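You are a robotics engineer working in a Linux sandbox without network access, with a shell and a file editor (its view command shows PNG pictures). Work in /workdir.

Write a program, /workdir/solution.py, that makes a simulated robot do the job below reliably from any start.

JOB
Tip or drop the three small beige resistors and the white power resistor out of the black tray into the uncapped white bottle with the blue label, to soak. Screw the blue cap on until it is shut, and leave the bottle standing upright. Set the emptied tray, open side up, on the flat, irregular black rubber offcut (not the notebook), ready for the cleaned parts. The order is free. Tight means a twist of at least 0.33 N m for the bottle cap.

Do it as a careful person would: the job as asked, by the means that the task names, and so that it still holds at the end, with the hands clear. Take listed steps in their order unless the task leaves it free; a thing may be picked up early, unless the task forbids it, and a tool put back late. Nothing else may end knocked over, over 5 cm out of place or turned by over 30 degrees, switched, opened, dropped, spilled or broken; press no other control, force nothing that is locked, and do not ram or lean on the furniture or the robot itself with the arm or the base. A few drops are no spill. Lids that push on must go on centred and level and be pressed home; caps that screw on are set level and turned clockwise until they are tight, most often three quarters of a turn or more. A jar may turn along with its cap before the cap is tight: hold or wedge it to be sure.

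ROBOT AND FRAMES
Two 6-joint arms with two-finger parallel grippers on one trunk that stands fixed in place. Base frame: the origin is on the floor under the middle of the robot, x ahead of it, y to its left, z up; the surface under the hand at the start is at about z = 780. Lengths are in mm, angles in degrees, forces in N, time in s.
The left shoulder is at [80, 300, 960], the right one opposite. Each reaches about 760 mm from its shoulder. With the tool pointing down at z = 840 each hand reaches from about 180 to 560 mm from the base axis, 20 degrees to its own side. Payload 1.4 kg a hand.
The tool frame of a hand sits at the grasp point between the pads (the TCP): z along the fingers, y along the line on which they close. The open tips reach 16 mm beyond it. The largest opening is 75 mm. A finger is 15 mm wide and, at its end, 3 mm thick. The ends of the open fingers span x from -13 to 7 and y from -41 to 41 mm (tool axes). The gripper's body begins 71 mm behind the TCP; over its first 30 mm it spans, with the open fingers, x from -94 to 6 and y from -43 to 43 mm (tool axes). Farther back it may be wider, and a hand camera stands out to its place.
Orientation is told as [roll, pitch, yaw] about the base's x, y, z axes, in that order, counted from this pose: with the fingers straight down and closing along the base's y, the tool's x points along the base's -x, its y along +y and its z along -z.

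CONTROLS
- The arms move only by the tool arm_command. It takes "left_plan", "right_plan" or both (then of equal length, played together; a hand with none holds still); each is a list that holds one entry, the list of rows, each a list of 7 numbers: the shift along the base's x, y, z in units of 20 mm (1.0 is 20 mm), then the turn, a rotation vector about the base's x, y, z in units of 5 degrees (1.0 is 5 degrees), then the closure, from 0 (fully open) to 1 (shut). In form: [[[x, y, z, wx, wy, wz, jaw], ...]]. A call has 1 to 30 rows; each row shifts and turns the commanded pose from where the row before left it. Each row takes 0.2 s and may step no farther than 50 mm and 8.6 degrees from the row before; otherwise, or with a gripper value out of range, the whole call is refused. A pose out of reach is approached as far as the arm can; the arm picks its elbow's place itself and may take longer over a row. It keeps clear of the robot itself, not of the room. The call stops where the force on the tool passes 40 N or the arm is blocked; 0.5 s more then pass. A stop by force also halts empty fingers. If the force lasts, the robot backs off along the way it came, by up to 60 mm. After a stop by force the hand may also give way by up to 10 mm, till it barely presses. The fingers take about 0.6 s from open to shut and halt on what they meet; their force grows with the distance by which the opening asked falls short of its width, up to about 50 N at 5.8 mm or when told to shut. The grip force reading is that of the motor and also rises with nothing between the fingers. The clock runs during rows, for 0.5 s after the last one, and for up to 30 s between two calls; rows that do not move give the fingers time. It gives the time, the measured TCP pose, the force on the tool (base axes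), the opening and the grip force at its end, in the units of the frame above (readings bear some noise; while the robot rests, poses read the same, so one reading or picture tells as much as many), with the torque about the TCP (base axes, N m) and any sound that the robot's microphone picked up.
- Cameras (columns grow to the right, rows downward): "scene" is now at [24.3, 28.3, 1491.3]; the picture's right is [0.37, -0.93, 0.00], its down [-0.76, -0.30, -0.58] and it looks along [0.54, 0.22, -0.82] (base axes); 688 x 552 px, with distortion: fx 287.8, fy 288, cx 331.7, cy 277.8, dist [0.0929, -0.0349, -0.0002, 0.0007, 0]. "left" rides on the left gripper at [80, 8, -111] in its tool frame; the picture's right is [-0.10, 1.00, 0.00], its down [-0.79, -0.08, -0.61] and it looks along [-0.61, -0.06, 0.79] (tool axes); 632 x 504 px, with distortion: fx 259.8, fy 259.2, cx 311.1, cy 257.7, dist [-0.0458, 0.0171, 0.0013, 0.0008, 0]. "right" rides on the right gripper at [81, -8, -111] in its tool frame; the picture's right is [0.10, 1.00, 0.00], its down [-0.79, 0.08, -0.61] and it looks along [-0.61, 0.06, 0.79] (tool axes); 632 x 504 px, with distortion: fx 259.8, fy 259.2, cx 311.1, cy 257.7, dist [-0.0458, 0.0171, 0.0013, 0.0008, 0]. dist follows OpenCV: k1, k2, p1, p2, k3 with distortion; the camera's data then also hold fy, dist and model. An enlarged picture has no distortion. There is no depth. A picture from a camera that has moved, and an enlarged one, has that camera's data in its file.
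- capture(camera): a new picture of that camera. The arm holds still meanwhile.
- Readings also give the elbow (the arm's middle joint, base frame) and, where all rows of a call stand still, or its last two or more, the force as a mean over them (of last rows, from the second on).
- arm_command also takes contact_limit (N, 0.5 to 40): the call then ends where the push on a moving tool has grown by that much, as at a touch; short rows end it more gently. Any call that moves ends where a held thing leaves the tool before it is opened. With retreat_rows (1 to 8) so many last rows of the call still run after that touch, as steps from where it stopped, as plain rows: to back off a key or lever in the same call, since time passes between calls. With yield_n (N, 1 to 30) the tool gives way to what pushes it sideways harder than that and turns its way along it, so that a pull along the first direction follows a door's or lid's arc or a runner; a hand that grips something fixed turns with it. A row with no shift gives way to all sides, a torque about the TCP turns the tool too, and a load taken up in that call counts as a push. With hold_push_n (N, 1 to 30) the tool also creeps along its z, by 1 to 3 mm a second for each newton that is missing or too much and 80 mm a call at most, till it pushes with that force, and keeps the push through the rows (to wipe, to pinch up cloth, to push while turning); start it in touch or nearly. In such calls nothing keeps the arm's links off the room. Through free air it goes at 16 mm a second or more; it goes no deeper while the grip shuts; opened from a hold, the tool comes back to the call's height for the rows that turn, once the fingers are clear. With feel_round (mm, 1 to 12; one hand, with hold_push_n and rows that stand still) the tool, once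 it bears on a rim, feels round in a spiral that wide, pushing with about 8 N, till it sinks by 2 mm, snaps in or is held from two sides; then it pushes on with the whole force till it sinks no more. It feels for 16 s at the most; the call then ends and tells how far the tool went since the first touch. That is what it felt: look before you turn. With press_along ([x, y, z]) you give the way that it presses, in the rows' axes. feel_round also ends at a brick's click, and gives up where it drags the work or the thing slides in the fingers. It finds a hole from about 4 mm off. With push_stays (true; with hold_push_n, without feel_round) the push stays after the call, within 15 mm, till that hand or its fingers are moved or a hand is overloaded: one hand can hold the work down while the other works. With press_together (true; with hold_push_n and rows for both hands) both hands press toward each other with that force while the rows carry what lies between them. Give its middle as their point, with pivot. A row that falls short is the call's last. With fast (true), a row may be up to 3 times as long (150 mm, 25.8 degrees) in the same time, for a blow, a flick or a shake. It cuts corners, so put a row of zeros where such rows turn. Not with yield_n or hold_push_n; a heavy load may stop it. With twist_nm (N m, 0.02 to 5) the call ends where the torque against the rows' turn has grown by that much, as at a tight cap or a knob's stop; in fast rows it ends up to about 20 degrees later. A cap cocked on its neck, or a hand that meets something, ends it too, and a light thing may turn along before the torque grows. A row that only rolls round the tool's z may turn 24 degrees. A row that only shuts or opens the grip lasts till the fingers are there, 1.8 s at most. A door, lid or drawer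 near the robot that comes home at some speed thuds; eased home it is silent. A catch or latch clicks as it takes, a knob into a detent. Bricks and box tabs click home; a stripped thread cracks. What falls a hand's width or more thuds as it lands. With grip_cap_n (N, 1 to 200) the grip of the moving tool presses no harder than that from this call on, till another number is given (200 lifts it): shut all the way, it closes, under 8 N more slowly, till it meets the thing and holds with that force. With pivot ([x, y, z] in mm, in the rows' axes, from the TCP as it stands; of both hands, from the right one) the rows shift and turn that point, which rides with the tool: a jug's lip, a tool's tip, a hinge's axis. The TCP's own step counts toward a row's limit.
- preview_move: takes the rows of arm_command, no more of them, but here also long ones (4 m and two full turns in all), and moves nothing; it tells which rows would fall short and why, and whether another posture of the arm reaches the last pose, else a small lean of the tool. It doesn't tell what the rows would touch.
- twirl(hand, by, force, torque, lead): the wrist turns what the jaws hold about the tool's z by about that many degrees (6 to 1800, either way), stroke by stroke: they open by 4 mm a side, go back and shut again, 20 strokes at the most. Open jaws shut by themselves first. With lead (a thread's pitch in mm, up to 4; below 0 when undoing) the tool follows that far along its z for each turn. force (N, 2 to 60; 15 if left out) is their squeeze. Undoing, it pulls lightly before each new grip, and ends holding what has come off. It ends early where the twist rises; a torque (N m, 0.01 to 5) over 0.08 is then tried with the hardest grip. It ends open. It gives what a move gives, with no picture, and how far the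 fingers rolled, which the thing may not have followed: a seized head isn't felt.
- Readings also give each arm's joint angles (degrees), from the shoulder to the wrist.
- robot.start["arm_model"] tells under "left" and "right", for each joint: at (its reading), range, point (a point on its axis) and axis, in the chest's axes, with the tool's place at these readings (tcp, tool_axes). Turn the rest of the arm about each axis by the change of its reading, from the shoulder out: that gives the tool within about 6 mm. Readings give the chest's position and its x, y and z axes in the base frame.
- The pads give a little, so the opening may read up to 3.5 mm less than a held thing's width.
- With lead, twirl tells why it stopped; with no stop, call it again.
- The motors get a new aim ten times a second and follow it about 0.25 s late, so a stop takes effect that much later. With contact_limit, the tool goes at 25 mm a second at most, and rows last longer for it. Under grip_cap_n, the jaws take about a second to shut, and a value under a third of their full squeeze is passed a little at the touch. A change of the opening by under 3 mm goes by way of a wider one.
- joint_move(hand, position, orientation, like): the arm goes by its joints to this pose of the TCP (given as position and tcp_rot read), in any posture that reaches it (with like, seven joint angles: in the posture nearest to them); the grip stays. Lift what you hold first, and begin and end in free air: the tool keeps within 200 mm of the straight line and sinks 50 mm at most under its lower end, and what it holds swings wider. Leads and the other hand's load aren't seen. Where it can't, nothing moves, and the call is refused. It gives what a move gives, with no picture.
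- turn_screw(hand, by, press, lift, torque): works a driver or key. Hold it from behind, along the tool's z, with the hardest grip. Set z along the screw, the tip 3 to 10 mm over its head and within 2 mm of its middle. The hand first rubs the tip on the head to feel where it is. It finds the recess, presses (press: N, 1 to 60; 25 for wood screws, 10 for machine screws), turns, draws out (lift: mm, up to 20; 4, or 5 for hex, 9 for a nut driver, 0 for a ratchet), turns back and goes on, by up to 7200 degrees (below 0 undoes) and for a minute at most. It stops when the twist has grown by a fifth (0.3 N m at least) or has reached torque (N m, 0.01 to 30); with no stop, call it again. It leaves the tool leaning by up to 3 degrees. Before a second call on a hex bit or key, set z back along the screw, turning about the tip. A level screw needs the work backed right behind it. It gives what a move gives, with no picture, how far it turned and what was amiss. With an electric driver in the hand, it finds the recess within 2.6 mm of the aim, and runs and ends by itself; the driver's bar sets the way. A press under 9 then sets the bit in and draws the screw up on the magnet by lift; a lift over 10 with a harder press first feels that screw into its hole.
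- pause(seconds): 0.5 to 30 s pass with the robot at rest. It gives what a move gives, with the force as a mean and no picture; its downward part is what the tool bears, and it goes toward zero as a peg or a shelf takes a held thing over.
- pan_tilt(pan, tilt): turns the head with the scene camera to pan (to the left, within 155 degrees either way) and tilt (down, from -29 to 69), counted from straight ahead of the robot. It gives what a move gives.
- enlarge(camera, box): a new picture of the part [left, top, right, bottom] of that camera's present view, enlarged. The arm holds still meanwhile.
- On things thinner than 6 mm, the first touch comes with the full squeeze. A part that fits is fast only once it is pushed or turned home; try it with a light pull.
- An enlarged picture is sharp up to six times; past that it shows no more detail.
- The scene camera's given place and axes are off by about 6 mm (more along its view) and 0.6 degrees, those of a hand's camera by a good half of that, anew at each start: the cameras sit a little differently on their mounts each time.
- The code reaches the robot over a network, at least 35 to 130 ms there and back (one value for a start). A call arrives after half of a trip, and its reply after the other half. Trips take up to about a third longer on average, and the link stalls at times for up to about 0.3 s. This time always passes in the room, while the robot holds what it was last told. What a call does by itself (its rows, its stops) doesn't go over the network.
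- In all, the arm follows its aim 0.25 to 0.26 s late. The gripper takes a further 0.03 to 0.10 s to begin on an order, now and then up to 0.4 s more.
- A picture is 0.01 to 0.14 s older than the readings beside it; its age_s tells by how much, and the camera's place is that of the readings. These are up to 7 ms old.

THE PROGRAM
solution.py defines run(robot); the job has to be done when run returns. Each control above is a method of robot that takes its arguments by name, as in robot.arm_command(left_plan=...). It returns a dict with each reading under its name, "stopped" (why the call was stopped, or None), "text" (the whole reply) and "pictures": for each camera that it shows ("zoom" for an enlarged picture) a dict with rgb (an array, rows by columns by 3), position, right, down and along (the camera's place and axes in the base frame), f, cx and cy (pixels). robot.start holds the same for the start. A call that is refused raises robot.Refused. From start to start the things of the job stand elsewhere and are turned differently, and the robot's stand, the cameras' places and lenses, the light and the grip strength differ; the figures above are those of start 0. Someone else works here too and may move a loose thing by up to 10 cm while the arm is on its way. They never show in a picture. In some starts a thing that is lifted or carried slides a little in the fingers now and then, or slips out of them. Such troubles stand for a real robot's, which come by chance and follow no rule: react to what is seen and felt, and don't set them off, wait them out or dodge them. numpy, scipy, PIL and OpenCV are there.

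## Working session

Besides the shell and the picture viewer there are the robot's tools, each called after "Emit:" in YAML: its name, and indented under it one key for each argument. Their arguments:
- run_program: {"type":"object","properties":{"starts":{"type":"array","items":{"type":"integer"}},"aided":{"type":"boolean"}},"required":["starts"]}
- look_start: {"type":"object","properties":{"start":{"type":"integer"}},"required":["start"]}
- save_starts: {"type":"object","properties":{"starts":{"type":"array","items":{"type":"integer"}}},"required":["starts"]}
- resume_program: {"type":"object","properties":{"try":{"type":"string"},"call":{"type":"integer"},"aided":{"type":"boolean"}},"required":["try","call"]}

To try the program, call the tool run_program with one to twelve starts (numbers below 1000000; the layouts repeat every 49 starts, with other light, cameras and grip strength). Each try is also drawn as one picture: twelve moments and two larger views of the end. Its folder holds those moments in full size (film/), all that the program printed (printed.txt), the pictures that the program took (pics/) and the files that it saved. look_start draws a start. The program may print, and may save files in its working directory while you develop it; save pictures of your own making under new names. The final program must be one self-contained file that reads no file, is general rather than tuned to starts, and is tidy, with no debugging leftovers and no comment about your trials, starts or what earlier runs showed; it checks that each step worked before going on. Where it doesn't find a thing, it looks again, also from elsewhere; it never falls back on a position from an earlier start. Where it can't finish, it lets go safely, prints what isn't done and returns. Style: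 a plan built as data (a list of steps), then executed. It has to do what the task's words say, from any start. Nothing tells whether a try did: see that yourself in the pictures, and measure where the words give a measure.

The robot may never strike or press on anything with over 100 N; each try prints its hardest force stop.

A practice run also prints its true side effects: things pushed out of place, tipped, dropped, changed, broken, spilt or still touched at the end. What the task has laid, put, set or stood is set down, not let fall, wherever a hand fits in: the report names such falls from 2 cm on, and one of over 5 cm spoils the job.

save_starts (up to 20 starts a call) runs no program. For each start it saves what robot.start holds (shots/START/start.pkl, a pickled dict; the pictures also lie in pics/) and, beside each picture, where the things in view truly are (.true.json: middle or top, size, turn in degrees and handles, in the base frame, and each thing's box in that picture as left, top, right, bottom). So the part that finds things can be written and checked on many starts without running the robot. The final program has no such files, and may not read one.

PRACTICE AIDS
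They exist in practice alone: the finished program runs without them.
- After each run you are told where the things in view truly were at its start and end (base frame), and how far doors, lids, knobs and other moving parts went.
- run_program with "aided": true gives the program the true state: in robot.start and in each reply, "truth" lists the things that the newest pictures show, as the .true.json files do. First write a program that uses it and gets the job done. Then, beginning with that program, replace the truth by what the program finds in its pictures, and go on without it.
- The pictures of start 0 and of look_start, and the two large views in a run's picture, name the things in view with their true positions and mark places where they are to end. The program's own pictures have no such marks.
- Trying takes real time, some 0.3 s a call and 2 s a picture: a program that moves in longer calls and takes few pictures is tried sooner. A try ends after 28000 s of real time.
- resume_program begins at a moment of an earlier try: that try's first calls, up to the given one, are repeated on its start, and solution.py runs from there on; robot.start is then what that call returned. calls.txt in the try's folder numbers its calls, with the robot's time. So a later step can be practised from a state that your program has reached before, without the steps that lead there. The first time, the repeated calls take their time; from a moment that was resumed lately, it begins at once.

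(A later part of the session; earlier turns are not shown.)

Emit:
run_program:
  starts: [534,501,507,513,519,525,531,537,543,549,555,561]

```text
start 534: the program ran to its end; ended at 837 s after 656 calls; force stops 0; side effects: none; picture: runs/037_start534/film.png
truly, at the start (base frame, mm): alcohol bottle middle [423.0, -49.0, 852.0], turned 163.0 degrees; screw tray middle [138.0, -505.0, 788.0], turned -141.0 degrees; antistatic rubber offcut middle [277.0, -295.0, 781.0], turned -135.0 degrees; empty antistatic bag middle [299.0, -337.0, 784.0], turned -97.0 degrees; marker pen middle [540.0, -372.0, 789.0], turned -17.0 degrees; nine volt battery middle [310.0, -623.0, 804.0], turned -147.0 degrees; bottle cap middle [516.0, -148.0, 787.0], turned -135.0 degrees; cross screwdriver middle [452.0, -581.0, 795.0], turned -73.0 degrees; pliers middle [531.0, -492.0, 788.0], turned -27.0 degrees; blackened fuse middle [156.0, -721.0, 783.0], turned -35.0 degrees; lithium cell middle [399.0, -728.0, 794.0], turned -131.0 degrees
truly, at the end (base frame, mm): alcohol bottle middle [422.0, -50.0, 852.0], turned 163.0 degrees; small resistor middle [434.0, -63.0, 788.0], turned -139.0 degrees; power resistor middle [407.0, -48.0, 814.0], turned 175.0 degrees; screw tray middle [278.0, -282.0, 794.0], turned -135.0 degrees; antistatic rubber offcut middle [277.0, -295.0, 781.0], turned -135.0 degrees; circuit board middle [198.0, -820.0, 787.0], turned -141.0 degrees; black test probe middle [-151.0, -830.0, 790.0], turned -132.0 degrees; red test probe middle [-171.0, -850.0, 790.0], turned -132.0 degrees; nine volt battery middle [310.0, -623.0, 804.0], turned -147.0 degrees
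truly, parts that move: spray button slides from 0 (shut) to 6 (open) mm: -0 at the start, -0 to -0 on the way, -0 at the end
Done. Both hands felt a twist of at least 0.55 N m on the cap.

start 501: the program ran to its end; ended at 578 s after 451 calls; force stops 0; side effects: none; picture: runs/037_start501/film.png
truly, at the start (base frame, mm): small resistor middle [446.0, -140.0, 788.0], turned 63.0 degrees; alcohol bottle middle [360.0, 195.0, 852.0], turned -26.0 degrees; small resistor middle [424.0, -128.0, 788.0], turned 63.0 degrees; small resistor middle [379.0, -105.0, 788.0], turned 63.0 degrees; power resistor middle [402.0, -117.0, 789.0], turned 63.0 degrees; screw tray middle [406.0, -119.0, 788.0], turned 63.0 degrees; antistatic rubber offcut middle [455.0, 49.0, 781.0], turned -90.0 degrees; bottle cap middle [520.0, 210.0, 787.0], turned -90.0 degrees; empty antistatic bag middle [500.0, 35.0, 784.0], turned -52.0 degrees; marker pen middle [695.0, 181.0, 789.0], turned 28.0 degrees; nine volt battery middle [710.0, -159.0, 804.0], turned -102.0 degrees; notebook middle [770.0, 371.0, 786.0], turned -77.0 degrees; pliers middle [773.0, 89.0, 788.0], turned 18.0 degrees
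truly, at the end (base frame, mm): alcohol bottle middle [362.0, 198.0, 852.0], turned -26.0 degrees; screw tray middle [446.0, 64.0, 793.0], turned 92.0 degrees; antistatic rubber offcut middle [455.0, 49.0, 781.0], turned -90.0 degrees
Done. Both hands felt a twist of at least 0.53 N m on the cap.

start 507: the program ran to its end; ended at 609 s after 483 calls; force stops 0; side effects: none; picture: runs/037_start507/film.png
truly, at the start (base frame, mm): small resistor middle [544.0, -246.0, 788.0], turned 77.0 degrees; alcohol bottle middle [453.0, 166.0, 852.0], turned 78.0 degrees; small resistor middle [519.0, -241.0, 788.0], turned 77.0 degrees; small resistor middle [471.0, -229.0, 788.0], turned 77.0 degrees; power resistor middle [495.0, -235.0, 789.0], turned 77.0 degrees; screw tray middle [500.0, -236.0, 788.0], turned 77.0 degrees; antistatic rubber offcut middle [463.0, -12.0, 781.0], turned -90.0 degrees; bottle cap middle [570.0, 210.0, 787.0], turned -90.0 degrees; empty antistatic bag middle [508.0, -26.0, 784.0], turned -52.0 degrees; nine volt battery middle [718.0, -220.0, 804.0], turned -102.0 degrees; marker pen middle [703.0, 120.0, 789.0], turned 28.0 degrees; notebook middle [778.0, 310.0, 786.0], turned -77.0 degrees; cross screwdriver middle [788.0, -90.0, 795.0], turned -28.0 degrees
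truly, at the end (base frame, mm): alcohol bottle middle [452.0, 170.0, 852.0], turned 77.0 degrees; screw tray middle [453.0, -1.0, 793.0], turned 90.0 degrees; antistatic rubber offcut middle [463.0, -12.0, 781.0], turned -90.0 degrees
Trying to drop the resistors into the bottle: the small resistor is no longer seen where it was.
Done. Both hands felt a twist of at least 0.49 N m on the cap.

start 513: the program ran to its end; ended at 605 s after 459 calls; force stops 0; side effects: none; picture: runs/037_start513/film.png
truly, at the start (base frame, mm): small resistor middle [221.0, -418.0, 788.0], turned -165.0 degrees; alcohol bottle middle [419.0, -26.0, 852.0], turned 16.0 degrees; screw tray middle [232.0, -461.0, 788.0], turned -165.0 degrees; antistatic rubber offcut middle [303.0, -269.0, 781.0], turned -135.0 degrees; empty antistatic bag middle [325.0, -311.0, 784.0], turned -97.0 degrees; bottle cap middle [481.0, -184.0, 787.0], turned -135.0 degrees; marker pen middle [566.0, -346.0, 789.0], turned -17.0 degrees; pliers middle [557.0, -466.0, 788.0], turned -27.0 degrees; cross screwdriver middle [478.0, -554.0, 795.0], turned -73.0 degrees; notebook middle [754.0, -264.0, 786.0], turned -122.0 degrees
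truly, at the end (base frame, mm): small resistor middle [439.0, -17.0, 788.0], turned 111.0 degrees; alcohol bottle middle [421.0, -25.0, 852.0], turned 14.0 degrees; small resistor middle [427.0, -18.0, 794.0], turned -20.0 degrees; small resistor middle [417.0, -5.0, 788.0], turned 14.0 degrees; power resistor middle [412.0, -34.0, 813.0], turned 53.0 degrees; screw tray middle [303.0, -256.0, 794.0], turned -135.0 degrees; antistatic rubber offcut middle [303.0, -269.0, 781.0], turned -135.0 degrees; circuit board middle [163.0, -856.0, 787.0], turned -141.0 degrees
truly, parts that move: spray button slides from 0 (shut) to 6 (open) mm: -0 at the start, -0 to -0 on the way, -0 at the end
Done. Both hands felt a twist of at least 0.46 N m on the cap.

start 519: the program ran to its end; ended at 733 s after 555 calls; force stops 0; side effects: none; picture: runs/037_start519/film.png
truly, at the start (base frame, mm): small resistor middle [482.0, -139.0, 788.0], turned -167.0 degrees; alcohol bottle middle [536.0, 261.0, 852.0], turned 5.0 degrees; small resistor middle [487.0, -164.0, 788.0], turned -167.0 degrees; small resistor middle [499.0, -212.0, 788.0], turned -167.0 degrees; power resistor middle [493.0, -188.0, 789.0], turned -167.0 degrees; screw tray middle [492.0, -183.0, 788.0], turned -167.0 degrees; antistatic rubber offcut middle [505.0, -10.0, 781.0], turned -90.0 degrees; bottle cap middle [570.0, 160.0, 787.0], turned -90.0 degrees; empty antistatic bag middle [550.0, -24.0, 784.0], turned -52.0 degrees; nine volt battery middle [760.0, -218.0, 804.0], turned -102.0 degrees; marker pen middle [745.0, 122.0, 789.0], turned 28.0 degrees; notebook middle [820.0, 312.0, 786.0], turned -77.0 degrees
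truly, at the end (base frame, mm): alcohol bottle middle [515.0, 251.0, 852.0], turned 2.0 degrees; screw tray middle [497.0, 4.0, 793.0], turned -90.0 degrees; antistatic rubber offcut middle [505.0, -10.0, 781.0], turned -90.0 degrees
truly, parts that move: spray button slides from 0 (shut) to 6 (open) mm: -0 at the start, -0 to -0 on the way, -0 at the end
Trying to drop the resistors into the bottle: the small resistor is no longer seen where it was.
Done. Both hands felt a twist of at least 0.57 N m on the cap.

start 525: the program ran to its end; ended at 764 s after 563 calls; force stops 0; side effects: none; picture: runs/037_start525/film.png
truly, at the start (base frame, mm): small resistor middle [505.0, -141.0, 788.0], turned -165.0 degrees; alcohol bottle middle [382.0, 150.0, 852.0], turned 89.0 degrees; small resistor middle [512.0, -165.0, 788.0], turned -165.0 degrees; small resistor middle [525.0, -213.0, 788.0], turned -165.0 degrees; power resistor middle [518.0, -189.0, 789.0], turned -165.0 degrees; screw tray middle [517.0, -184.0, 788.0], turned -165.0 degrees; antistatic rubber offcut middle [405.0, 54.0, 781.0], turned -90.0 degrees; bottle cap middle [470.0, 210.0, 787.0], turned -90.0 degrees; empty antistatic bag middle [450.0, 40.0, 784.0], turned -52.0 degrees; marker pen middle [645.0, 186.0, 789.0], turned 28.0 degrees; nine volt battery middle [660.0, -154.0, 804.0], turned -102.0 degrees; notebook middle [720.0, 376.0, 786.0], turned -77.0 degrees; glass fuse middle [630.0, -550.0, 783.0], turned -20.0 degrees; pliers middle [723.0, 94.0, 788.0], turned 18.0 degrees; lithium cell middle [797.0, -283.0, 794.0], turned -86.0 degrees; lithium cell middle [799.0, -308.0, 794.0], turned -86.0 degrees
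truly, at the end (base frame, mm): alcohol bottle middle [360.0, 165.0, 852.0], turned 86.0 degrees; screw tray middle [398.0, 67.0, 793.0], turned -91.0 degrees; antistatic rubber offcut middle [405.0, 54.0, 781.0], turned -90.0 degrees
truly, parts that move: spray button slides from 0 (shut) to 6 (open) mm: -0 at the start, -0 to -0 on the way, -0 at the end
Done. Both hands felt a twist of at least 0.43 N m on the cap.

start 531: the program ran to its end; ended at 702 s after 515 calls; force stops 0; side effects: none; picture: runs/037_start531/film.png
truly, at the start (base frame, mm): small resistor middle [443.0, -181.0, 788.0], turned -3.0 degrees; alcohol bottle middle [451.0, 262.0, 852.0], turned -105.0 degrees; small resistor middle [444.0, -156.0, 788.0], turned -3.0 degrees; small resistor middle [447.0, -106.0, 788.0], turned -3.0 degrees; power resistor middle [445.0, -131.0, 789.0], turned -3.0 degrees; screw tray middle [445.0, -136.0, 788.0], turned -3.0 degrees; antistatic rubber offcut middle [455.0, 33.0, 781.0], turned -90.0 degrees; bottle cap middle [520.0, 210.0, 787.0], turned -90.0 degrees; blackened fuse middle [670.0, -450.0, 783.0], turned 10.0 degrees; nine volt battery middle [710.0, -175.0, 804.0], turned -102.0 degrees; empty antistatic bag middle [500.0, 19.0, 784.0], turned -52.0 degrees; glass fuse middle [680.0, -550.0, 783.0], turned -20.0 degrees; marker pen middle [695.0, 165.0, 789.0], turned 28.0 degrees; circuit board middle [770.0, -490.0, 787.0], turned -96.0 degrees
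truly, at the end (base frame, mm): alcohol bottle middle [428.0, 275.0, 852.0], turned -106.0 degrees; screw tray middle [446.0, 44.0, 794.0], turned -90.0 degrees; antistatic rubber offcut middle [455.0, 33.0, 781.0], turned -90.0 degrees
truly, parts that move: spray button slides from 0 (shut) to 6 (open) mm: -0 at the start, -0 to -0 on the way, -0 at the end
Trying to drop the resistors into the bottle: the small resistor is no longer seen where it was.
Done. Both hands felt a twist of at least 0.51 N m on the cap.

start 537: the program ran to its end; ended at 1023 s after 713 calls; force stops 0; side effects: alcohol/cap tipped; picture: runs/037_start537/film.png
truly, at the start (base frame, mm): small resistor middle [557.0, -14.0, 788.0], turned 155.0 degrees; alcohol bottle middle [526.0, 291.0, 852.0], turned -31.0 degrees; small resistor middle [546.0, -37.0, 788.0], turned 155.0 degrees; small resistor middle [525.0, -82.0, 788.0], turned 155.0 degrees; power resistor middle [536.0, -60.0, 789.0], turned 155.0 degrees; screw tray middle [538.0, -55.0, 788.0], turned 155.0 degrees; antistatic rubber offcut middle [505.0, 109.0, 781.0], turned -90.0 degrees; bottle cap middle [570.0, 210.0, 787.0], turned -90.0 degrees; empty antistatic bag middle [550.0, 95.0, 784.0], turned -52.0 degrees; marker pen middle [745.0, 241.0, 789.0], turned 28.0 degrees; nine volt battery middle [760.0, -99.0, 804.0], turned -102.0 degrees
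truly, at the end (base frame, mm): alcohol bottle middle [451.0, 268.0, 852.0], turned -29.0 degrees; screw tray middle [498.0, 123.0, 793.0], turned 89.0 degrees; antistatic rubber offcut middle [505.0, 109.0, 781.0], turned -90.0 degrees
Trying to screw the cap tight: the left camera does not see the bottle where it was.
Trying to screw the cap tight: the left camera does not see the bottle where it was.
Trying to screw the cap tight: the left camera does not see the bottle where it was.
Trying to screw the cap tight: the left camera does not see the bottle where it was.
Trying to leave the bottle upright where it stood: the fingers shut to 25.6 mm instead of holding the bottle.
Trying to leave the bottle upright where it stood: the fingers shut to 25.9 mm instead of holding the bottle.
Trying to leave the bottle upright where it stood: the fingers shut to 25.4 mm instead of holding the bottle.
Not done: screw the cap tight; leave the bottle upright where it stood.

start 543: the program ran to its end; ended at 648 s after 480 calls; force stops 0; side effects: none; picture: runs/037_start543/film.png
truly, at the start (base frame, mm): small resistor middle [507.0, -113.0, 788.0], turned -144.0 degrees; alcohol bottle middle [431.0, 299.0, 852.0], turned 26.0 degrees; small resistor middle [522.0, -133.0, 788.0], turned -144.0 degrees; small resistor middle [552.0, -173.0, 788.0], turned -144.0 degrees; power resistor middle [537.0, -153.0, 789.0], turned -144.0 degrees; screw tray middle [534.0, -149.0, 788.0], turned -144.0 degrees; antistatic rubber offcut middle [455.0, 91.0, 781.0], turned -90.0 degrees; bottle cap middle [520.0, 260.0, 787.0], turned -90.0 degrees; empty antistatic bag middle [500.0, 77.0, 784.0], turned -52.0 degrees; marker pen middle [695.0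, 223.0, 789.0], turned 28.0 degrees; nine volt battery middle [710.0, -117.0, 804.0], turned -102.0 degrees; notebook middle [770.0, 413.0, 786.0], turned -77.0 degrees; circuit board middle [770.0, -440.0, 787.0], turned -96.0 degrees; pliers middle [773.0, 131.0, 788.0], turned 18.0 degrees
truly, at the end (base frame, mm): alcohol bottle middle [408.0, 288.0, 852.0], turned 24.0 degrees; screw tray middle [445.0, 100.0, 794.0], turned -91.0 degrees; antistatic rubber offcut middle [455.0, 91.0, 781.0], turned -90.0 degrees
truly, parts that move: spray button slides from 0 (shut) to 6 (open) mm: -0 at the start, -0 to -0 on the way, -0 at the end
Done. Both hands felt a twist of at least 0.53 N m on the cap.

start 549: the program ran to its end; ended at 709 s after 578 calls; force stops 0; side effects: none; picture: runs/037_start549/film.png
truly, at the start (base frame, mm): small resistor middle [198.0, -396.0, 788.0], turned -82.0 degrees; alcohol bottle middle [513.0, -100.0, 852.0], turned -2.0 degrees; small resistor middle [223.0, -392.0, 788.0], turned -82.0 degrees; small resistor middle [272.0, -385.0, 788.0], turned -82.0 degrees; power resistor middle [247.0, -389.0, 789.0], turned -82.0 degrees; screw tray middle [243.0, -390.0, 788.0], turned -82.0 degrees; antistatic rubber offcut middle [350.0, -222.0, 781.0], turned -135.0 degrees; empty antistatic bag middle [372.0, -265.0, 784.0], turned -97.0 degrees; bottle cap middle [481.0, -184.0, 787.0], turned -135.0 degrees; marker pen middle [613.0, -299.0, 789.0], turned -17.0 degrees; cross screwdriver middle [525.0, -508.0, 795.0], turned -73.0 degrees; nine volt battery middle [383.0, -550.0, 804.0], turned -147.0 degrees; insulating tape middle [574.0, -670.0, 789.0], turned -135.0 degrees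; notebook middle [800.0, -218.0, 786.0], turned -122.0 degrees
truly, at the end (base frame, mm): small resistor middle [500.0, -85.0, 788.0], turned -37.0 degrees; alcohol bottle middle [489.0, -91.0, 852.0], turned -2.0 degrees; small resistor middle [482.0, -99.0, 788.0], turned -81.0 degrees; small resistor middle [497.0, -80.0, 797.0], turned -23.0 degrees; power resistor middle [489.0, -103.0, 813.0], turned -105.0 degrees; screw tray middle [353.0, -205.0, 793.0], turned -135.0 degrees; antistatic rubber offcut middle [350.0, -222.0, 781.0], turned -135.0 degrees; circuit board middle [163.0, -856.0, 787.0], turned -141.0 degrees
truly, parts that move: spray button slides from 0 (shut) to 6 (open) mm: -0 at the start, -0 to -0 on the way, -0 at the end
Done. Both hands felt a twist of at least 0.53 N m on the cap.

start 555: the program ran to its end; ended at 554 s after 435 calls; force stops 0; side effects: none; picture: runs/037_start555/film.png
truly, at the start (base frame, mm): small resistor middle [527.0, -185.0, 788.0], turned 119.0 degrees; alcohol bottle middle [443.0, 219.0, 852.0], turned 115.0 degrees; small resistor middle [505.0, -197.0, 788.0], turned 119.0 degrees; small resistor middle [462.0, -222.0, 788.0], turned 119.0 degrees; power resistor middle [484.0, -209.0, 789.0], turned 119.0 degrees; screw tray middle [488.0, -207.0, 788.0], turned 119.0 degrees; antistatic rubber offcut middle [455.0, -24.0, 781.0], turned -90.0 degrees; bottle cap middle [520.0, 160.0, 787.0], turned -90.0 degrees; empty antistatic bag middle [500.0, -38.0, 784.0], turned -52.0 degrees; nine volt battery middle [710.0, -232.0, 804.0], turned -102.0 degrees; marker pen middle [695.0, 108.0, 789.0], turned 28.0 degrees; notebook middle [770.0, 298.0, 786.0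], turned -77.0 degrees; glass fuse middle [680.0, -600.0, 783.0], turned -20.0 degrees; cross screwdriver middle [780.0, -102.0, 795.0], turned -28.0 degrees
truly, at the end (base frame, mm): alcohol bottle middle [442.0, 221.0, 852.0], turned 115.0 degrees; screw tray middle [444.0, -10.0, 793.0], turned 91.0 degrees; antistatic rubber offcut middle [455.0, -24.0, 781.0], turned -90.0 degrees
truly, parts that move: spray button slides from 0 (shut) to 6 (open) mm: -0 at the start, -0 to -0 on the way, -0 at the end
Done. Both hands felt a twist of at least 0.49 N m on the cap.

start 561: the program ran to its end; ended at 594 s after 461 calls; force stops 0; side effects: none; picture: runs/037_start561/film.png
truly, at the start (base frame, mm): small resistor middle [526.0, -193.0, 788.0], turned -55.0 degrees; alcohol bottle middle [431.0, 158.0, 852.0], turned 104.0 degrees; small resistor middle [547.0, -179.0, 788.0], turned -55.0 degrees; small resistor middle [587.0, -150.0, 788.0], turned -55.0 degrees; power resistor middle [567.0, -164.0, 789.0], turned -55.0 degrees; screw tray middle [563.0, -167.0, 788.0], turned -55.0 degrees; antistatic rubber offcut middle [467.0, 38.0, 781.0], turned -90.0 degrees; bottle cap middle [570.0, 260.0, 787.0], turned -90.0 degrees; empty antistatic bag middle [512.0, 24.0, 784.0], turned -52.0 degrees; marker pen middle [707.0, 170.0, 789.0], turned 28.0 degrees; blackened fuse middle [720.0, -400.0, 783.0], turned 10.0 degrees; nine volt battery middle [722.0, -170.0, 804.0], turned -102.0 degrees; notebook middle [782.0, 360.0, 786.0], turned -77.0 degrees; black test probe middle [580.0, -694.0, 790.0], turned -87.0 degrees
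truly, at the end (base frame, mm): alcohol bottle middle [429.0, 161.0, 852.0], turned 104.0 degrees; screw tray middle [459.0, 49.0, 794.0], turned -90.0 degrees; antistatic rubber offcut middle [467.0, 38.0, 781.0], turned -90.0 degrees
Done. Both hands felt a twist of at least 0.48 N m on the cap.
```

View /workdir/runs/037_start537/film.png

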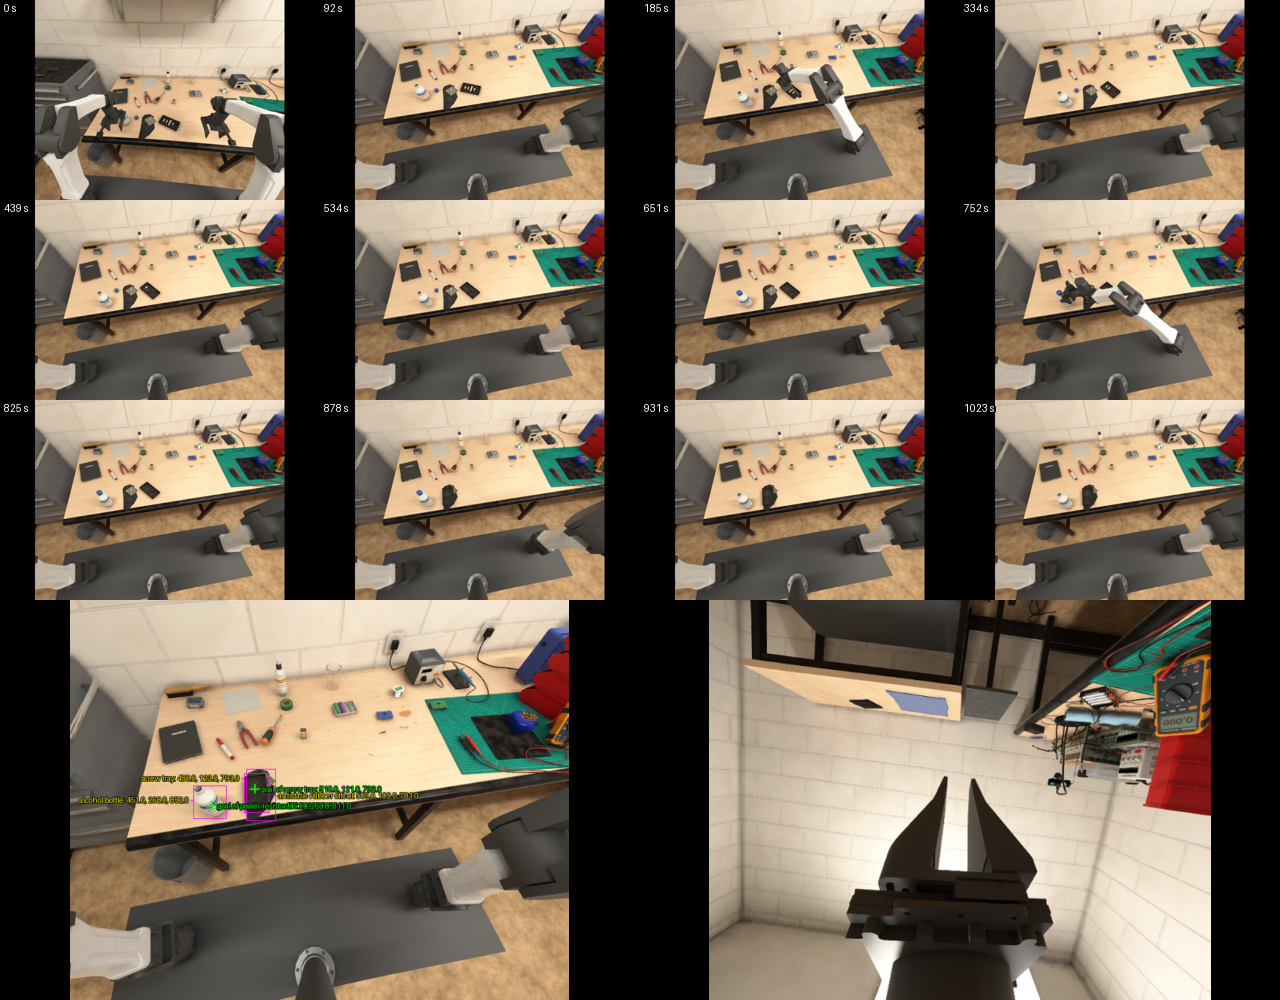

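```bash
cd /workdir && ls runs/037_start537 runs/037_start537/pics | head -40; ls runs/037_start537/pics | wc -l; cat runs/037_start537/printed.txt; sed -n 330,713p runs/037_start537/calls.txt | cut -c1-140 | head -60
```

```text
runs/037_start537:
calls.txt
film
film.png
pics
printed.txt
solution.py

runs/037_start537/pics:
000_left.json
000_left.png
000_right.json
000_right.png
000_scene.json
000_scene.png
003_scene.json
003_scene.png
004_zoom.json
004_zoom.png
005_zoom.json
005_zoom.png
012_zoom.json
012_zoom.png
013_zoom.json
013_zoom.png
014_zoom.json
014_zoom.png
015_zoom.json
015_zoom.png
016_zoom.json
016_zoom.png
017_zoom.json
017_zoom.png
018_zoom.json
018_zoom.png
019_zoom.json
019_zoom.png
020_scene.json
020_scene.png
021_zoom.json
578
Trying to screw the cap tight: the left camera does not see the bottle where it was.
Trying to screw the cap tight: the left camera does not see the bottle where it was.
Trying to screw the cap tight: the left camera does not see the bottle where it was.
Trying to screw the cap tight: the left camera does not see the bottle where it was.
Trying to leave the bottle upright where it stood: the fingers shut to 25.6 mm instead of holding the bottle.
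Trying to leave the bottle upright where it stood: the fingers shut to 25.9 mm instead of holding the bottle.
Trying to leave the bottle upright where it stood: the fingers shut to 25.4 mm instead of holding the bottle.
Not done: screw the cap tight; leave the bottle upright where it stood.
330 442.4 s arm_command
331 449.1 s arm_command
332 451.0 s arm_command
333 452.4 s pause
334 452.6 s capture
335 453.1 s enlarge
336 454.8 s arm_command
337 455.6 s arm_command
338 457.1 s pause
339 457.2 s capture
340 457.8 s enlarge
341 458.7 s arm_command
342 460.3 s arm_command
343 461.1 s arm_command
344 462.0 s arm_command
345 463.2 s arm_command
346 464.3 s pause
347 466.1 s arm_command
348 466.3 s enlarge
349 466.4 s capture
350 466.6 s enlarge
351 471.3 s arm_command
352 473.8 s arm_command
353 475.2 s pause
354 475.3 s enlarge
355 477.8 s arm_command
356 479.2 s pause
357 479.4 s enlarge
358 479.5 s enlarge
359 481.2 s arm_command
360 482.0 s arm_command
361 483.4 s pause
362 483.6 s enlarge
363 484.5 s arm_command
364 485.3 s arm_command
365 486.1 s arm_command
366 487.6 s pause
367 487.7 s enlarge
368 489.4 s arm_command
369 490.8 s pause
370 490.9 s enlarge
371 492.0 s arm_command
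372 494.3 s arm_command
373 500.9 s arm_command
374 504.5 s arm_command
375 504.7 s capture
376 506.3 s enlarge
377 506.5 s enlarge
378 506.8 s capture
379 506.9 s enlarge
380 507.2 s capture
381 507.3 s enlarge
382 507.4 s enlarge
383 507.6 s enlarge
384 507.7 s enlarge
385 507.9 s enlarge
386 508.0 s enlarge
387 508.2 s enlarge
388 508.3 s enlarge
389 510.2 s enlarge
```

```bash
cd /workdir && cat src/58_bottle.py src/70_cap.py
```

```text
# ---------------------------------------------------------------- the bottle's place

TRAY_SEAT = Pose([-8.0, 9.0, OFFCUT_HEIGHT + 1])  # where the offcut has most rubber under the tray


def reach_margin(hand, point, nearest, farthest):
    radius = apart(point, arm_base(hand))
    return min(radius - nearest, farthest - radius)


def bottle_margin(cell, bottle):
    """By how many mm the bottle's place suits the work of both hands and keeps off the other things."""
    pairs = [min(reach_margin(holder, bottle.p, 470, 700), reach_margin(turner, bottle.p, 270, 490))
             for holder, turner in (("left", "right"), ("right", "left"))]
    margins = [max(pairs)]
    for name, distance in (("cap", 95), ("tray", 190)):
        if name in cell.places:
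            margins.append(apart(cell.places[name].p, bottle.p) - distance)
    return min(*margins, margin_to_offcut(cell, bottle))


def margin_to_offcut(cell, bottle):
    out = abs((cell.places["offcut"] @ TRAY_SEAT).local(bottle.p)[:2]) - TRAY_HALF
    return np.linalg.norm(out.clip(0)) - Bottle.RADIUS - 25


def move_bottle(cell, suits):
    bottle = cell.places["bottle"]
    cell.bottle_home = cell.bottle_home or bottle
    relocate(cell, Thing(cell.shapes["bottle"], bottle), suits)


def handy_bottle(cell):
    """Finds the bottle; where it stands badly for the work and there is a better place, moves it first."""
    if bottle_margin(cell, cell.find("bottle")) < 0:
        with suppress(NoPlace):
            move_bottle(cell, lambda goal: bottle_margin(cell, goal) > 14)
            cell.find("bottle")
    return cell.places["bottle"]


def bring_bottle_back(cell):
    move_bottle(cell, lambda goal: apart(goal.p, cell.bottle_home.p) < 28)


def bottle_is_back(cell):
    """The bottle stands upright, and near where it stood unless that place is needed for the tray."""
    bottle, home = cell.find("bottle"), cell.bottle_home
    return home is None or apart(bottle.p, home.p) < 42 or margin_to_offcut(cell, home) < -10


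# ---------------------------------------------------------------- the cap

CAP_SEAT = Bottle.HEIGHT - 8.8  # height of the cap's foot when it lies loose on the thread
CAP_TRAVEL = 2.8  # how far the thread draws it down
STROKE = 70
TIGHT_TWIST, TWIST_RESERVE = 0.33, 0.2  # N m; the reserve covers the joints' friction
Stance = namedtuple("Stance", "holder hold_heading turner lean first_heading")


def over_neck(arm, yaw, height, bottle, ahead=0.0):
    """The tool's pose that holds the cap level with its foot this high over the mouth."""
    pose = bottle @ Pose((Bottle.HEIGHT + height) * UP, about(2, yaw)) @ arm.load.pose.inverse()
    return pose.moved(ahead * np.cross(pose.R[:, 1], UP))


def slip_over_neck(arm, yaw, bottle):
    """Lowers the cap till it sinks past the rim; the tries differ along the camera's view, where it is least sure."""
    for ahead, overshoot in zip((0, 0, -1, 1, 0, -2, 2, 0, -1, 1), np.linspace(0, 3, 10)):
        target = partial(over_neck, arm, yaw, ahead=ahead)
        bottle = line_up(arm, bottle, partial(target, 4), 1.0)
        arm.go(target(CAP_SEAT - Bottle.HEIGHT - overshoot, bottle), step=3, in_touch=True)
        note('z', arm.pose().way_to(target(0, bottle))); compare(arm, bottle)
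        if arm.pose().p[2] < target(-3.5, bottle).p[2]:
            bottle = arm.gauge(CAPPED_BOTTLE, bottle, 4)
            if arm.check_load() and arm.pose().p[2] < target(-3.5, bottle).p[2]:
                return bottle
        arm.go(arm.pose().raised(5), step=3)
    raise Failed("the cap does not go over the bottle's neck")


def cap_on_neck(cell, camera, bottle):
    """The cap's pose in the bottle's frame if it is seen on the neck, else None."""
    seat = bottle @ Pose(CAP_SEAT * UP)
    view = cell.close_view(camera, surroundings(CAP, seat, 12))
    fit = best_fit(view, CAP, seat, [1.5, 1.5, 3, 3, 3, 0] if camera == "scene" else [0.7, 0.7, 3, 2, 2, 0])
    note("   on neck", camera, bottle.inverse() @ fit.pose, fit.support); tnote("bottle")
    keep("cap", view, fit=fit.pose, support=fit.support)
    return bottle.inverse() @ fit.pose if fit.support > 0.52 else None


def lay_cap_on(cell):
    bottle, hold, choices = cell.places["bottle"], HOLDS[CAP], []
    askew = cap_on_neck(cell, "scene", bottle)
    cap = bottle @ askew if askew else cell.find("cap")
    bottle = bottle if askew else handy_bottle(cell)
    for arm in cell.arms.values():
        at_neck = [(lean_of(grip), ease(arm, [bottle.raised(CAP_SEAT) @ grip], hold.opening, None))
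                   for grip in hold.grips]
        for grip in hold.grips:
            margin = min(ease(arm, [cap @ grip], hold.opening, None if askew else bottle),
                         max(slack for lean, slack in at_neck if abs(lean - lean_of(grip)) < 1))
            choices += [(min(margin, 22) - 0.1 * lean_of(grip), arm, grip)] * bool(margin > 6)
    if not choices:
        raise Failed("no hand has room to take the cap")
    arm, grip = cell.choose(choices)
    note("CAP grip", arm.name, grip)
    take(cell, arm, Thing(CAP, cap), grip)
    arm.go(arm.pose().raised(45))
    arm.check_load()
    yaw = max(HEADINGS, key=lambda each: ease(arm, [over_neck(arm, each, -10, bottle)], hold.opening, None))
    cell.travel(arm, over_neck(arm, yaw, 35, bottle), step=25)
    bottle = slip_over_neck(arm, yaw, arm.gauge(BOTTLE, bottle, 10))
    arm.withdraw()
    cap = cap_on_neck(cell, arm.name, arm.gauge(CAPPED_BOTTLE, bottle, 6))
    if not (cap and cap.p[2] < CAP_SEAT + 3 and angle_between(cap.R[:, 2], UP) < 6):
        raise Failed("the cap does not sit level on the neck")
    cell.cap_seated = True


def cap_is_on(cell):
    if cap_on_neck(cell, "scene", cell.find("bottle")):
        cell.shapes["bottle"] = CAPPED_BOTTLE
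        cell.places.pop("cap", None)
    else:
        cell.shapes["bottle"] = BOTTLE
        cell.cap_seated, cell.cap_twist = False, 0.0
    return cell.cap_seated


def body_grip(bottle, heading, back=0.0):
    return Pose(bottle.at(99 * UP) + 0.3 * back * UP - (8 + back) * toward(heading), tool(heading, 82))


def cap_grip(bottle, heading, lean):
    return pinch(bottle.at((CAP_SEAT + (CAP_HEIGHT - CAP_TRAVEL) / 2) * UP), heading, lean, 10.0)


def screwing_stance(cell, bottle):
    """Which hand holds the bottle and which turns the cap, and from where, so that they keep clear of each other."""
    best, most, headings = None, 0.0, np.arange(0, 360, 10)
    for holder, lean in product(cell.arms.values(), (25, 35, 45)):
        turner = cell.other(holder)
        grips = [cap_grip(bottle, heading, lean) for heading in headings]
        slack = np.array([turner.slack(grip, grip.raised(30)) for grip in grips])
        centres, radii = balls_at(turner.name, [joints_for(turner.name, grip) for grip in grips], HOLDS[CAP].opening)
        for heading in bearing(bottle.p - arm_base(holder.name)) + np.arange(-60, 61, 7.5):
            hold = body_grip(bottle, heading)
            room = (gap_to_arm(centres, holder.name, hold, 2 * Bottle.RADIUS) - radii).min(1)
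            margin = np.minimum(np.minimum(slack, holder.slack(hold, body_grip(bottle, heading, 80))) - 4, room + 2)
            margin = np.min([np.roll(margin, k) for k in range(STROKE // 10 + 1)], 0)
            if margin.max() > most:
                best, most = Stance(holder, heading, turner, lean, headings[margin.argmax()]), margin.max()
    note("STANCE", most, best and (best.holder.name, best.hold_heading, best.lean, best.first_heading))
    if best is None:
        raise Failed("the two hands have no room at the bottle")
    return best


def hold_bottle(cell, arm, bottle, heading):
    open_hand(cell, arm, FULL_OPENING)
    cell.travel(arm, body_grip(bottle, heading, 80))
    bottle = arm.gauge(CAPPED_BOTTLE, bottle, 14)
    for back in (35, 0):
        arm.way_out = FULL_OPENING, body_grip(bottle, heading, 80).p - body_grip(bottle, heading, back).p
        arm.go(body_grip(bottle, heading, back), step=8)
        arm.settle(body_grip(bottle, heading, back), 1.0, 1.5)
        bottle = arm.gauge(CAPPED_BOTTLE, bottle, 5)
        arm.settle(body_grip(bottle, heading, back), 1.0, 1.5)
    arm.jaws(0, grip_cap_n=6)
    arm.jaws(0, grip_cap_n=40)
    note("held", arm.width()); tnote("bottle")
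    if abs(arm.width() - 2 * Bottle.RADIUS) > 4:
        raise Failed(f"the fingers shut to {arm.width():.1f} mm instead of holding the bottle")


def turn_one_stroke(stance, bottle):
    """Turns the gripped cap clockwise, a little at a time; once it is tight, gives the twist that both hands feel."""
    arm = stance.turner
    for heading in stance.first_heading - np.linspace(0, STROKE, 11)[1:]:
        poses = [cap_grip(bottle, heading + short, stance.lean) for short in (3.5, 0)]
        arm.must_play(arm.aims_for(poses), in_touch=True)
        note("   T", arm.reads("torque")[2], stance.holder.reads("torque")[2])
        twists = arm.reads("torque")[2], -stance.holder.reads("torque")[2]
        if min(twists) > TIGHT_TWIST and np.mean(twists) > TIGHT_TWIST + TWIST_RESERVE:
            return min(twists)
    return None


def tighten_cap(cell):
    bottle = handy_bottle(cell)
    stance = screwing_stance(cell, bottle)
    arm, opening = stance.turner, HOLDS[CAP].opening

    def grip(turned=0.0):
        return cap_grip(bottle, stance.first_heading - turned, stance.lean)

    hold_bottle(cell, stance.holder, bottle, stance.hold_heading)
    open_hand(cell, arm, opening)
    cell.travel(arm, grip().raised(30))
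    bottle = arm.gauge(CAPPED_BOTTLE, bottle, 10)
    arm.way_out = opening, 30 * UP
    arm.go(grip(), step=6)
    for _ in range(16):
        bottle = arm.gauge(CAPPED_BOTTLE, bottle, 5)
        arm.settle(grip(), 1.0, 1.0)
        arm.jaws(0, grip_cap_n=200)
        if not is_holding(arm, CAP):
            raise Failed(f"the fingers shut to {arm.width():.1f} mm instead of holding the cap")
        twist = turn_one_stroke(stance, bottle)
        tnote("bottle")
        if twist:
            break
        arm.jaws(opening)
        arm.must_play(arm.aims_for([grip(STROKE * (1 - share)) for share in eased(12, 3)]))
    else:
        raise Failed("the cap turns without getting tight")
    arm.must_play([pose_at(arm.name, arm.angles() + arm.droop)], in_touch=True)
    arm.withdraw()
    cap = cap_on_neck(cell, arm.name, arm.gauge(CAPPED_BOTTLE, bottle, 8))
    cell.park(arm)
    stance.holder.withdraw()
    if cap is None or cap.p[2] > CAP_SEAT - CAP_TRAVEL / 3:
        raise Failed("the cap resists but has not come down the thread")
    cell.cap_twist = twist


def cap_is_tight(cell):
    return cell.cap_twist > TIGHT_TWIST and cap_is_on(cell)
```

```bash
cd /workdir && awk '$2>590' runs/037_start537/calls.txt | awk '{printf "%s:%s:%s  ", $1,$2,substr($4,1,4)} END{print ""}'; cat pv.py; ls runs/037_start537/pics | grep png | awk -F_ '$1>440' | tr '\n' ' '
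```

```text
445:590.5:enla  446:591.4:enla  447:591.5:enla  448:592.4:enla  449:593.1:enla  450:593.2:capt  451:593.4:enla  452:595.3:arm_  453:602.0:arm_  454:605.6:arm_  455:607.0:paus  456:607.1:enla  457:609.6:arm_  458:610.5:arm_  459:611.9:paus  460:612.0:enla  461:612.9:arm_  462:613.7:arm_  463:615.8:arm_  464:616.6:arm_  465:617.4:arm_  466:618.8:paus  467:619.0:enla  468:620.8:arm_  469:621.7:arm_  470:622.5:arm_  471:628.1:arm_  472:629.5:paus  473:629.7:enla  474:636.1:arm_  475:637.2:arm_  476:639.4:arm_  477:646.1:arm_  478:650.0:arm_  479:650.1:capt  480:650.3:enla  481:651.0:enla  482:651.1:capt  483:651.3:enla  484:653.0:arm_  485:659.6:arm_  486:663.2:arm_  487:664.7:paus  488:664.8:enla  489:667.3:arm_  490:668.1:arm_  491:669.0:arm_  492:670.4:paus  493:670.5:enla  494:671.4:arm_  495:672.2:arm_  496:674.2:arm_  497:675.1:arm_  498:676.5:paus  499:676.6:enla  500:679.0:arm_  501:680.3:arm_  502:681.1:arm_  503:686.8:arm_  504:688.2:paus  505:688.3:enla  506:694.9:arm_  507:696.0:arm_  508:698.2:arm_  509:704.8:arm_  510:708.6:arm_  511:708.8:capt  512:708.9:enla  513:709.5:enla  514:709.7:capt  515:709.9:enla  516:711.7:arm_  517:718.3:arm_  518:721.7:arm_  519:723.1:paus  520:723.3:enla  521:725.8:arm_  522:726.6:arm_  523:728.0:paus  524:728.2:enla  525:729.1:arm_  526:729.9:arm_  527:731.9:arm_  528:732.7:arm_  529:734.2:paus  530:734.3:enla  531:736.0:arm_  532:736.8:arm_  533:737.6:arm_  534:743.2:arm_  535:744.7:paus  536:744.8:enla  537:751.9:arm_  538:752.9:arm_  539:753.9:arm_  540:756.1:arm_  541:762.8:arm_  542:766.0:arm_  543:766.1:capt  544:766.3:enla  545:767.0:enla  546:767.2:capt  547:767.3:enla  548:769.1:arm_  549:776.0:arm_  550:779.6:arm_  551:781.0:paus  552:781.1:enla  553:783.4:arm_  554:784.2:arm_  555:785.1:arm_  556:786.5:paus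  557:786.6:enla  558:787.5:arm_  559:788.3:arm_  560:789.2:arm_  561:791.4:arm_  562:792.2:arm_  563:793.6:paus  564:793.7:enla  565:795.6:arm_  566:796.9:arm_  567:797.8:arm_  568:803.4:arm_  569:804.8:paus  570:804.9:enla  571:811.5:arm_  572:812.5:arm_  573:814.8:arm_  574:821.4:arm_  575:825.2:arm_  576:825.4:capt  577:825.5:enla  578:826.2:enla  579:826.3:capt  580:827.8:enla  581:828.0:capt  582:830.5:enla  583:830.8:capt  584:830.9:enla  585:834.0:arm_  586:840.7:arm_  587:842.0:arm_  588:843.4:paus  589:843.5:capt  590:844.1:enla  591:845.8:arm_  592:847.2:paus  593:847.3:capt  594:847.9:enla  595:849.1:arm_  596:849.9:arm_  597:850.8:arm_  598:852.4:arm_  599:853.2:arm_  600:854.2:arm_  601:855.4:paus  602:857.2:arm_  603:858.0:arm_  604:858.1:enla  605:862.8:arm_  606:864.2:paus  607:864.3:capt  608:864.9:enla  609:866.9:arm_  610:868.3:arm_  611:869.4:arm_  612:871.6:arm_  613:878.2:arm_  614:880.6:arm_  615:880.8:capt  616:882.5:enla  617:883.1:enla  618:883.7:capt  619:886.9:enla  620:887.4:capt  621:887.6:enla  622:888.2:enla  623:890.1:arm_  624:895.7:arm_  625:897.1:paus  626:897.3:capt  627:897.9:enla  628:899.7:arm_  629:900.7:arm_  630:902.1:paus  631:902.2:capt  632:902.7:enla  633:904.0:arm_  634:906.0:arm_  635:907.5:arm_  636:908.6:paus  637:910.2:arm_  638:911.0:arm_  639:911.9:arm_  640:912.7:arm_  641:912.8:enla  642:915.6:arm_  643:917.0:paus  644:917.2:capt  645:917.7:enla  646:919.7:arm_  647:920.5:arm_  648:922.0:arm_  649:923.0:arm_  650:925.2:arm_  651:931.3:arm_  652:931.4:capt  653:931.6:enla  654:932.2:enla  655:934.2:arm_  656:939.6:arm_  657:941.0:paus  658:941.1:capt  659:941.8:enla  660:943.4:arm_  661:944.3:arm_  662:945.7:paus  663:945.8:capt  664:946.4:enla  665:948.6:arm_  666:949.4:arm_  667:950.9:arm_  668:952.0:paus  669:953.0:arm_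  670:955.2:arm_  671:961.3:arm_  672:961.4:capt  673:961.6:enla  674:962.3:enla  675:964.2:arm_  676:969.7:arm_  677:971.1:paus  678:971.2:capt  679:971.9:enla  680:974.1:arm_  681:974.9:arm_  682:976.4:paus  683:976.5:capt  684:977.1:enla  685:979.3:arm_  686:980.7:arm_  687:981.8:paus  688:982.8:arm_  689:985.1:arm_  690:990.9:arm_  691:991.0:capt  692:991.2:enla  693:992.1:enla  694:994.0:arm_  695:999.4:arm_  696:1000.8:paus  697:1001.0:capt  698:1001.5:enla  699:1003.9:arm_  700:1005.3:paus  701:1005.4:capt  702:1006.1:enla  703:1007.6:arm_  704:1009.6:arm_  705:1010.5:arm_  706:1011.3:arm_  707:1012.7:arm_  708:1013.8:paus  709:1014.9:arm_  710:1017.1:arm_  711:1022.9:arm_  712:1023.1:capt  713:1023.2:enla  
"""pv.py OUT COLS run.start:call[:name] ..."""
from lv import *
ims=[];C={}
for a in sys.argv[3:]:
    r,c,*n=a.split(':')
    if r not in C: C[r]=load(r)
    for l in C[r]:
        if l['call']==int(c) and 'view' in l and (not n or l['name']==n[0]):
            v=l['view']; im=bgr(v,True)
            if 'fit' in l:
                sh=SH[l.get('shape',l['name'])]; P=l['fit']
                for p in v.project(P.at(sh.edges(P.local(v.pose.p)).points)): cv2.circle(im,tuple(np.rint(p.clip(-9999,9999)).astype(int).tolist()),1,(0,0,255),-1)
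            im=cv2.resize(im,(500,400)); cv2.putText(im,a+' '+l['name'],(5,15),0,.5,(0,255,0),1); ims.append(im); break
n=int(sys.argv[2]); ims+=[ims[0]*0]*(-len(ims)%n)
cv2.imwrite(sys.argv[1],np.vstack([np.hstack(ims[i:i+n]) for i in range(0,len(ims),n)]))
441_zoom.png 446_left.png 447_zoom.png 450_left.png 451_zoom.png 460_zoom.png 464_zoom.png 467_zoom.png 468_zoom.png 471_zoom.png 472_zoom.png 476_zoom.png 477_zoom.png 479_scene.png 480_zoom.png 481_zoom.png 482_zoom.png 483_zoom.png 484_zoom.png 485_zoom.png 486_zoom.png 487_zoom.png 488_scene.png 489_zoom.png 494_zoom.png 498_zoom.png 505_zoom.png 512_zoom.png 518_scene.png 519_zoom.png 520_zoom.png 521_scene.png 522_zoom.png 527_zoom.png 532_zoom.png 538_zoom.png 545_zoom.png 551_scene.png 552_zoom.png 553_zoom.png 554_scene.png 555_zoom.png 560_zoom.png 564_zoom.png 570_zoom.png 576_zoom.png 584_scene.png 585_zoom.png 586_zoom.png 587_scene.png 588_zoom.png 593_zoom.png 598_zoom.png 605_zoom.png 611_zoom.png 618_scene.png 619_zoom.png 620_zoom.png 621_scene.png 622_zoom.png 623_scene.png 624_zoom.png 625_scene.png 626_zoom.png 631_right.png 632_zoom.png 635_right.png 636_zoom.png 646_zoom.png 649_right.png 650_zoom.png 658_scene.png 659_zoom.png 660_zoom.png 661_scene.png 662_zoom.png 663_scene.png 664_zoom.png 665_zoom.png 669_left.png 670_zoom.png 674_left.png 675_zoom.png 684_zoom.png 687_left.png 688_zoom.png 695_scene.png 696_zoom.png 697_zoom.png 701_left.png 702_zoom.png 706_left.png 707_zoom.png 715_scene.png 716_zoom.png 717_zoom.png 721_left.png 722_zoom.png 726_left.png 727_zoom.png 734_scene.png 735_zoom.png 736_zoom.png 740_left.png 741_zoom.png 744_left.png 745_zoom.png 755_scene.png 756_zoom.png 
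```

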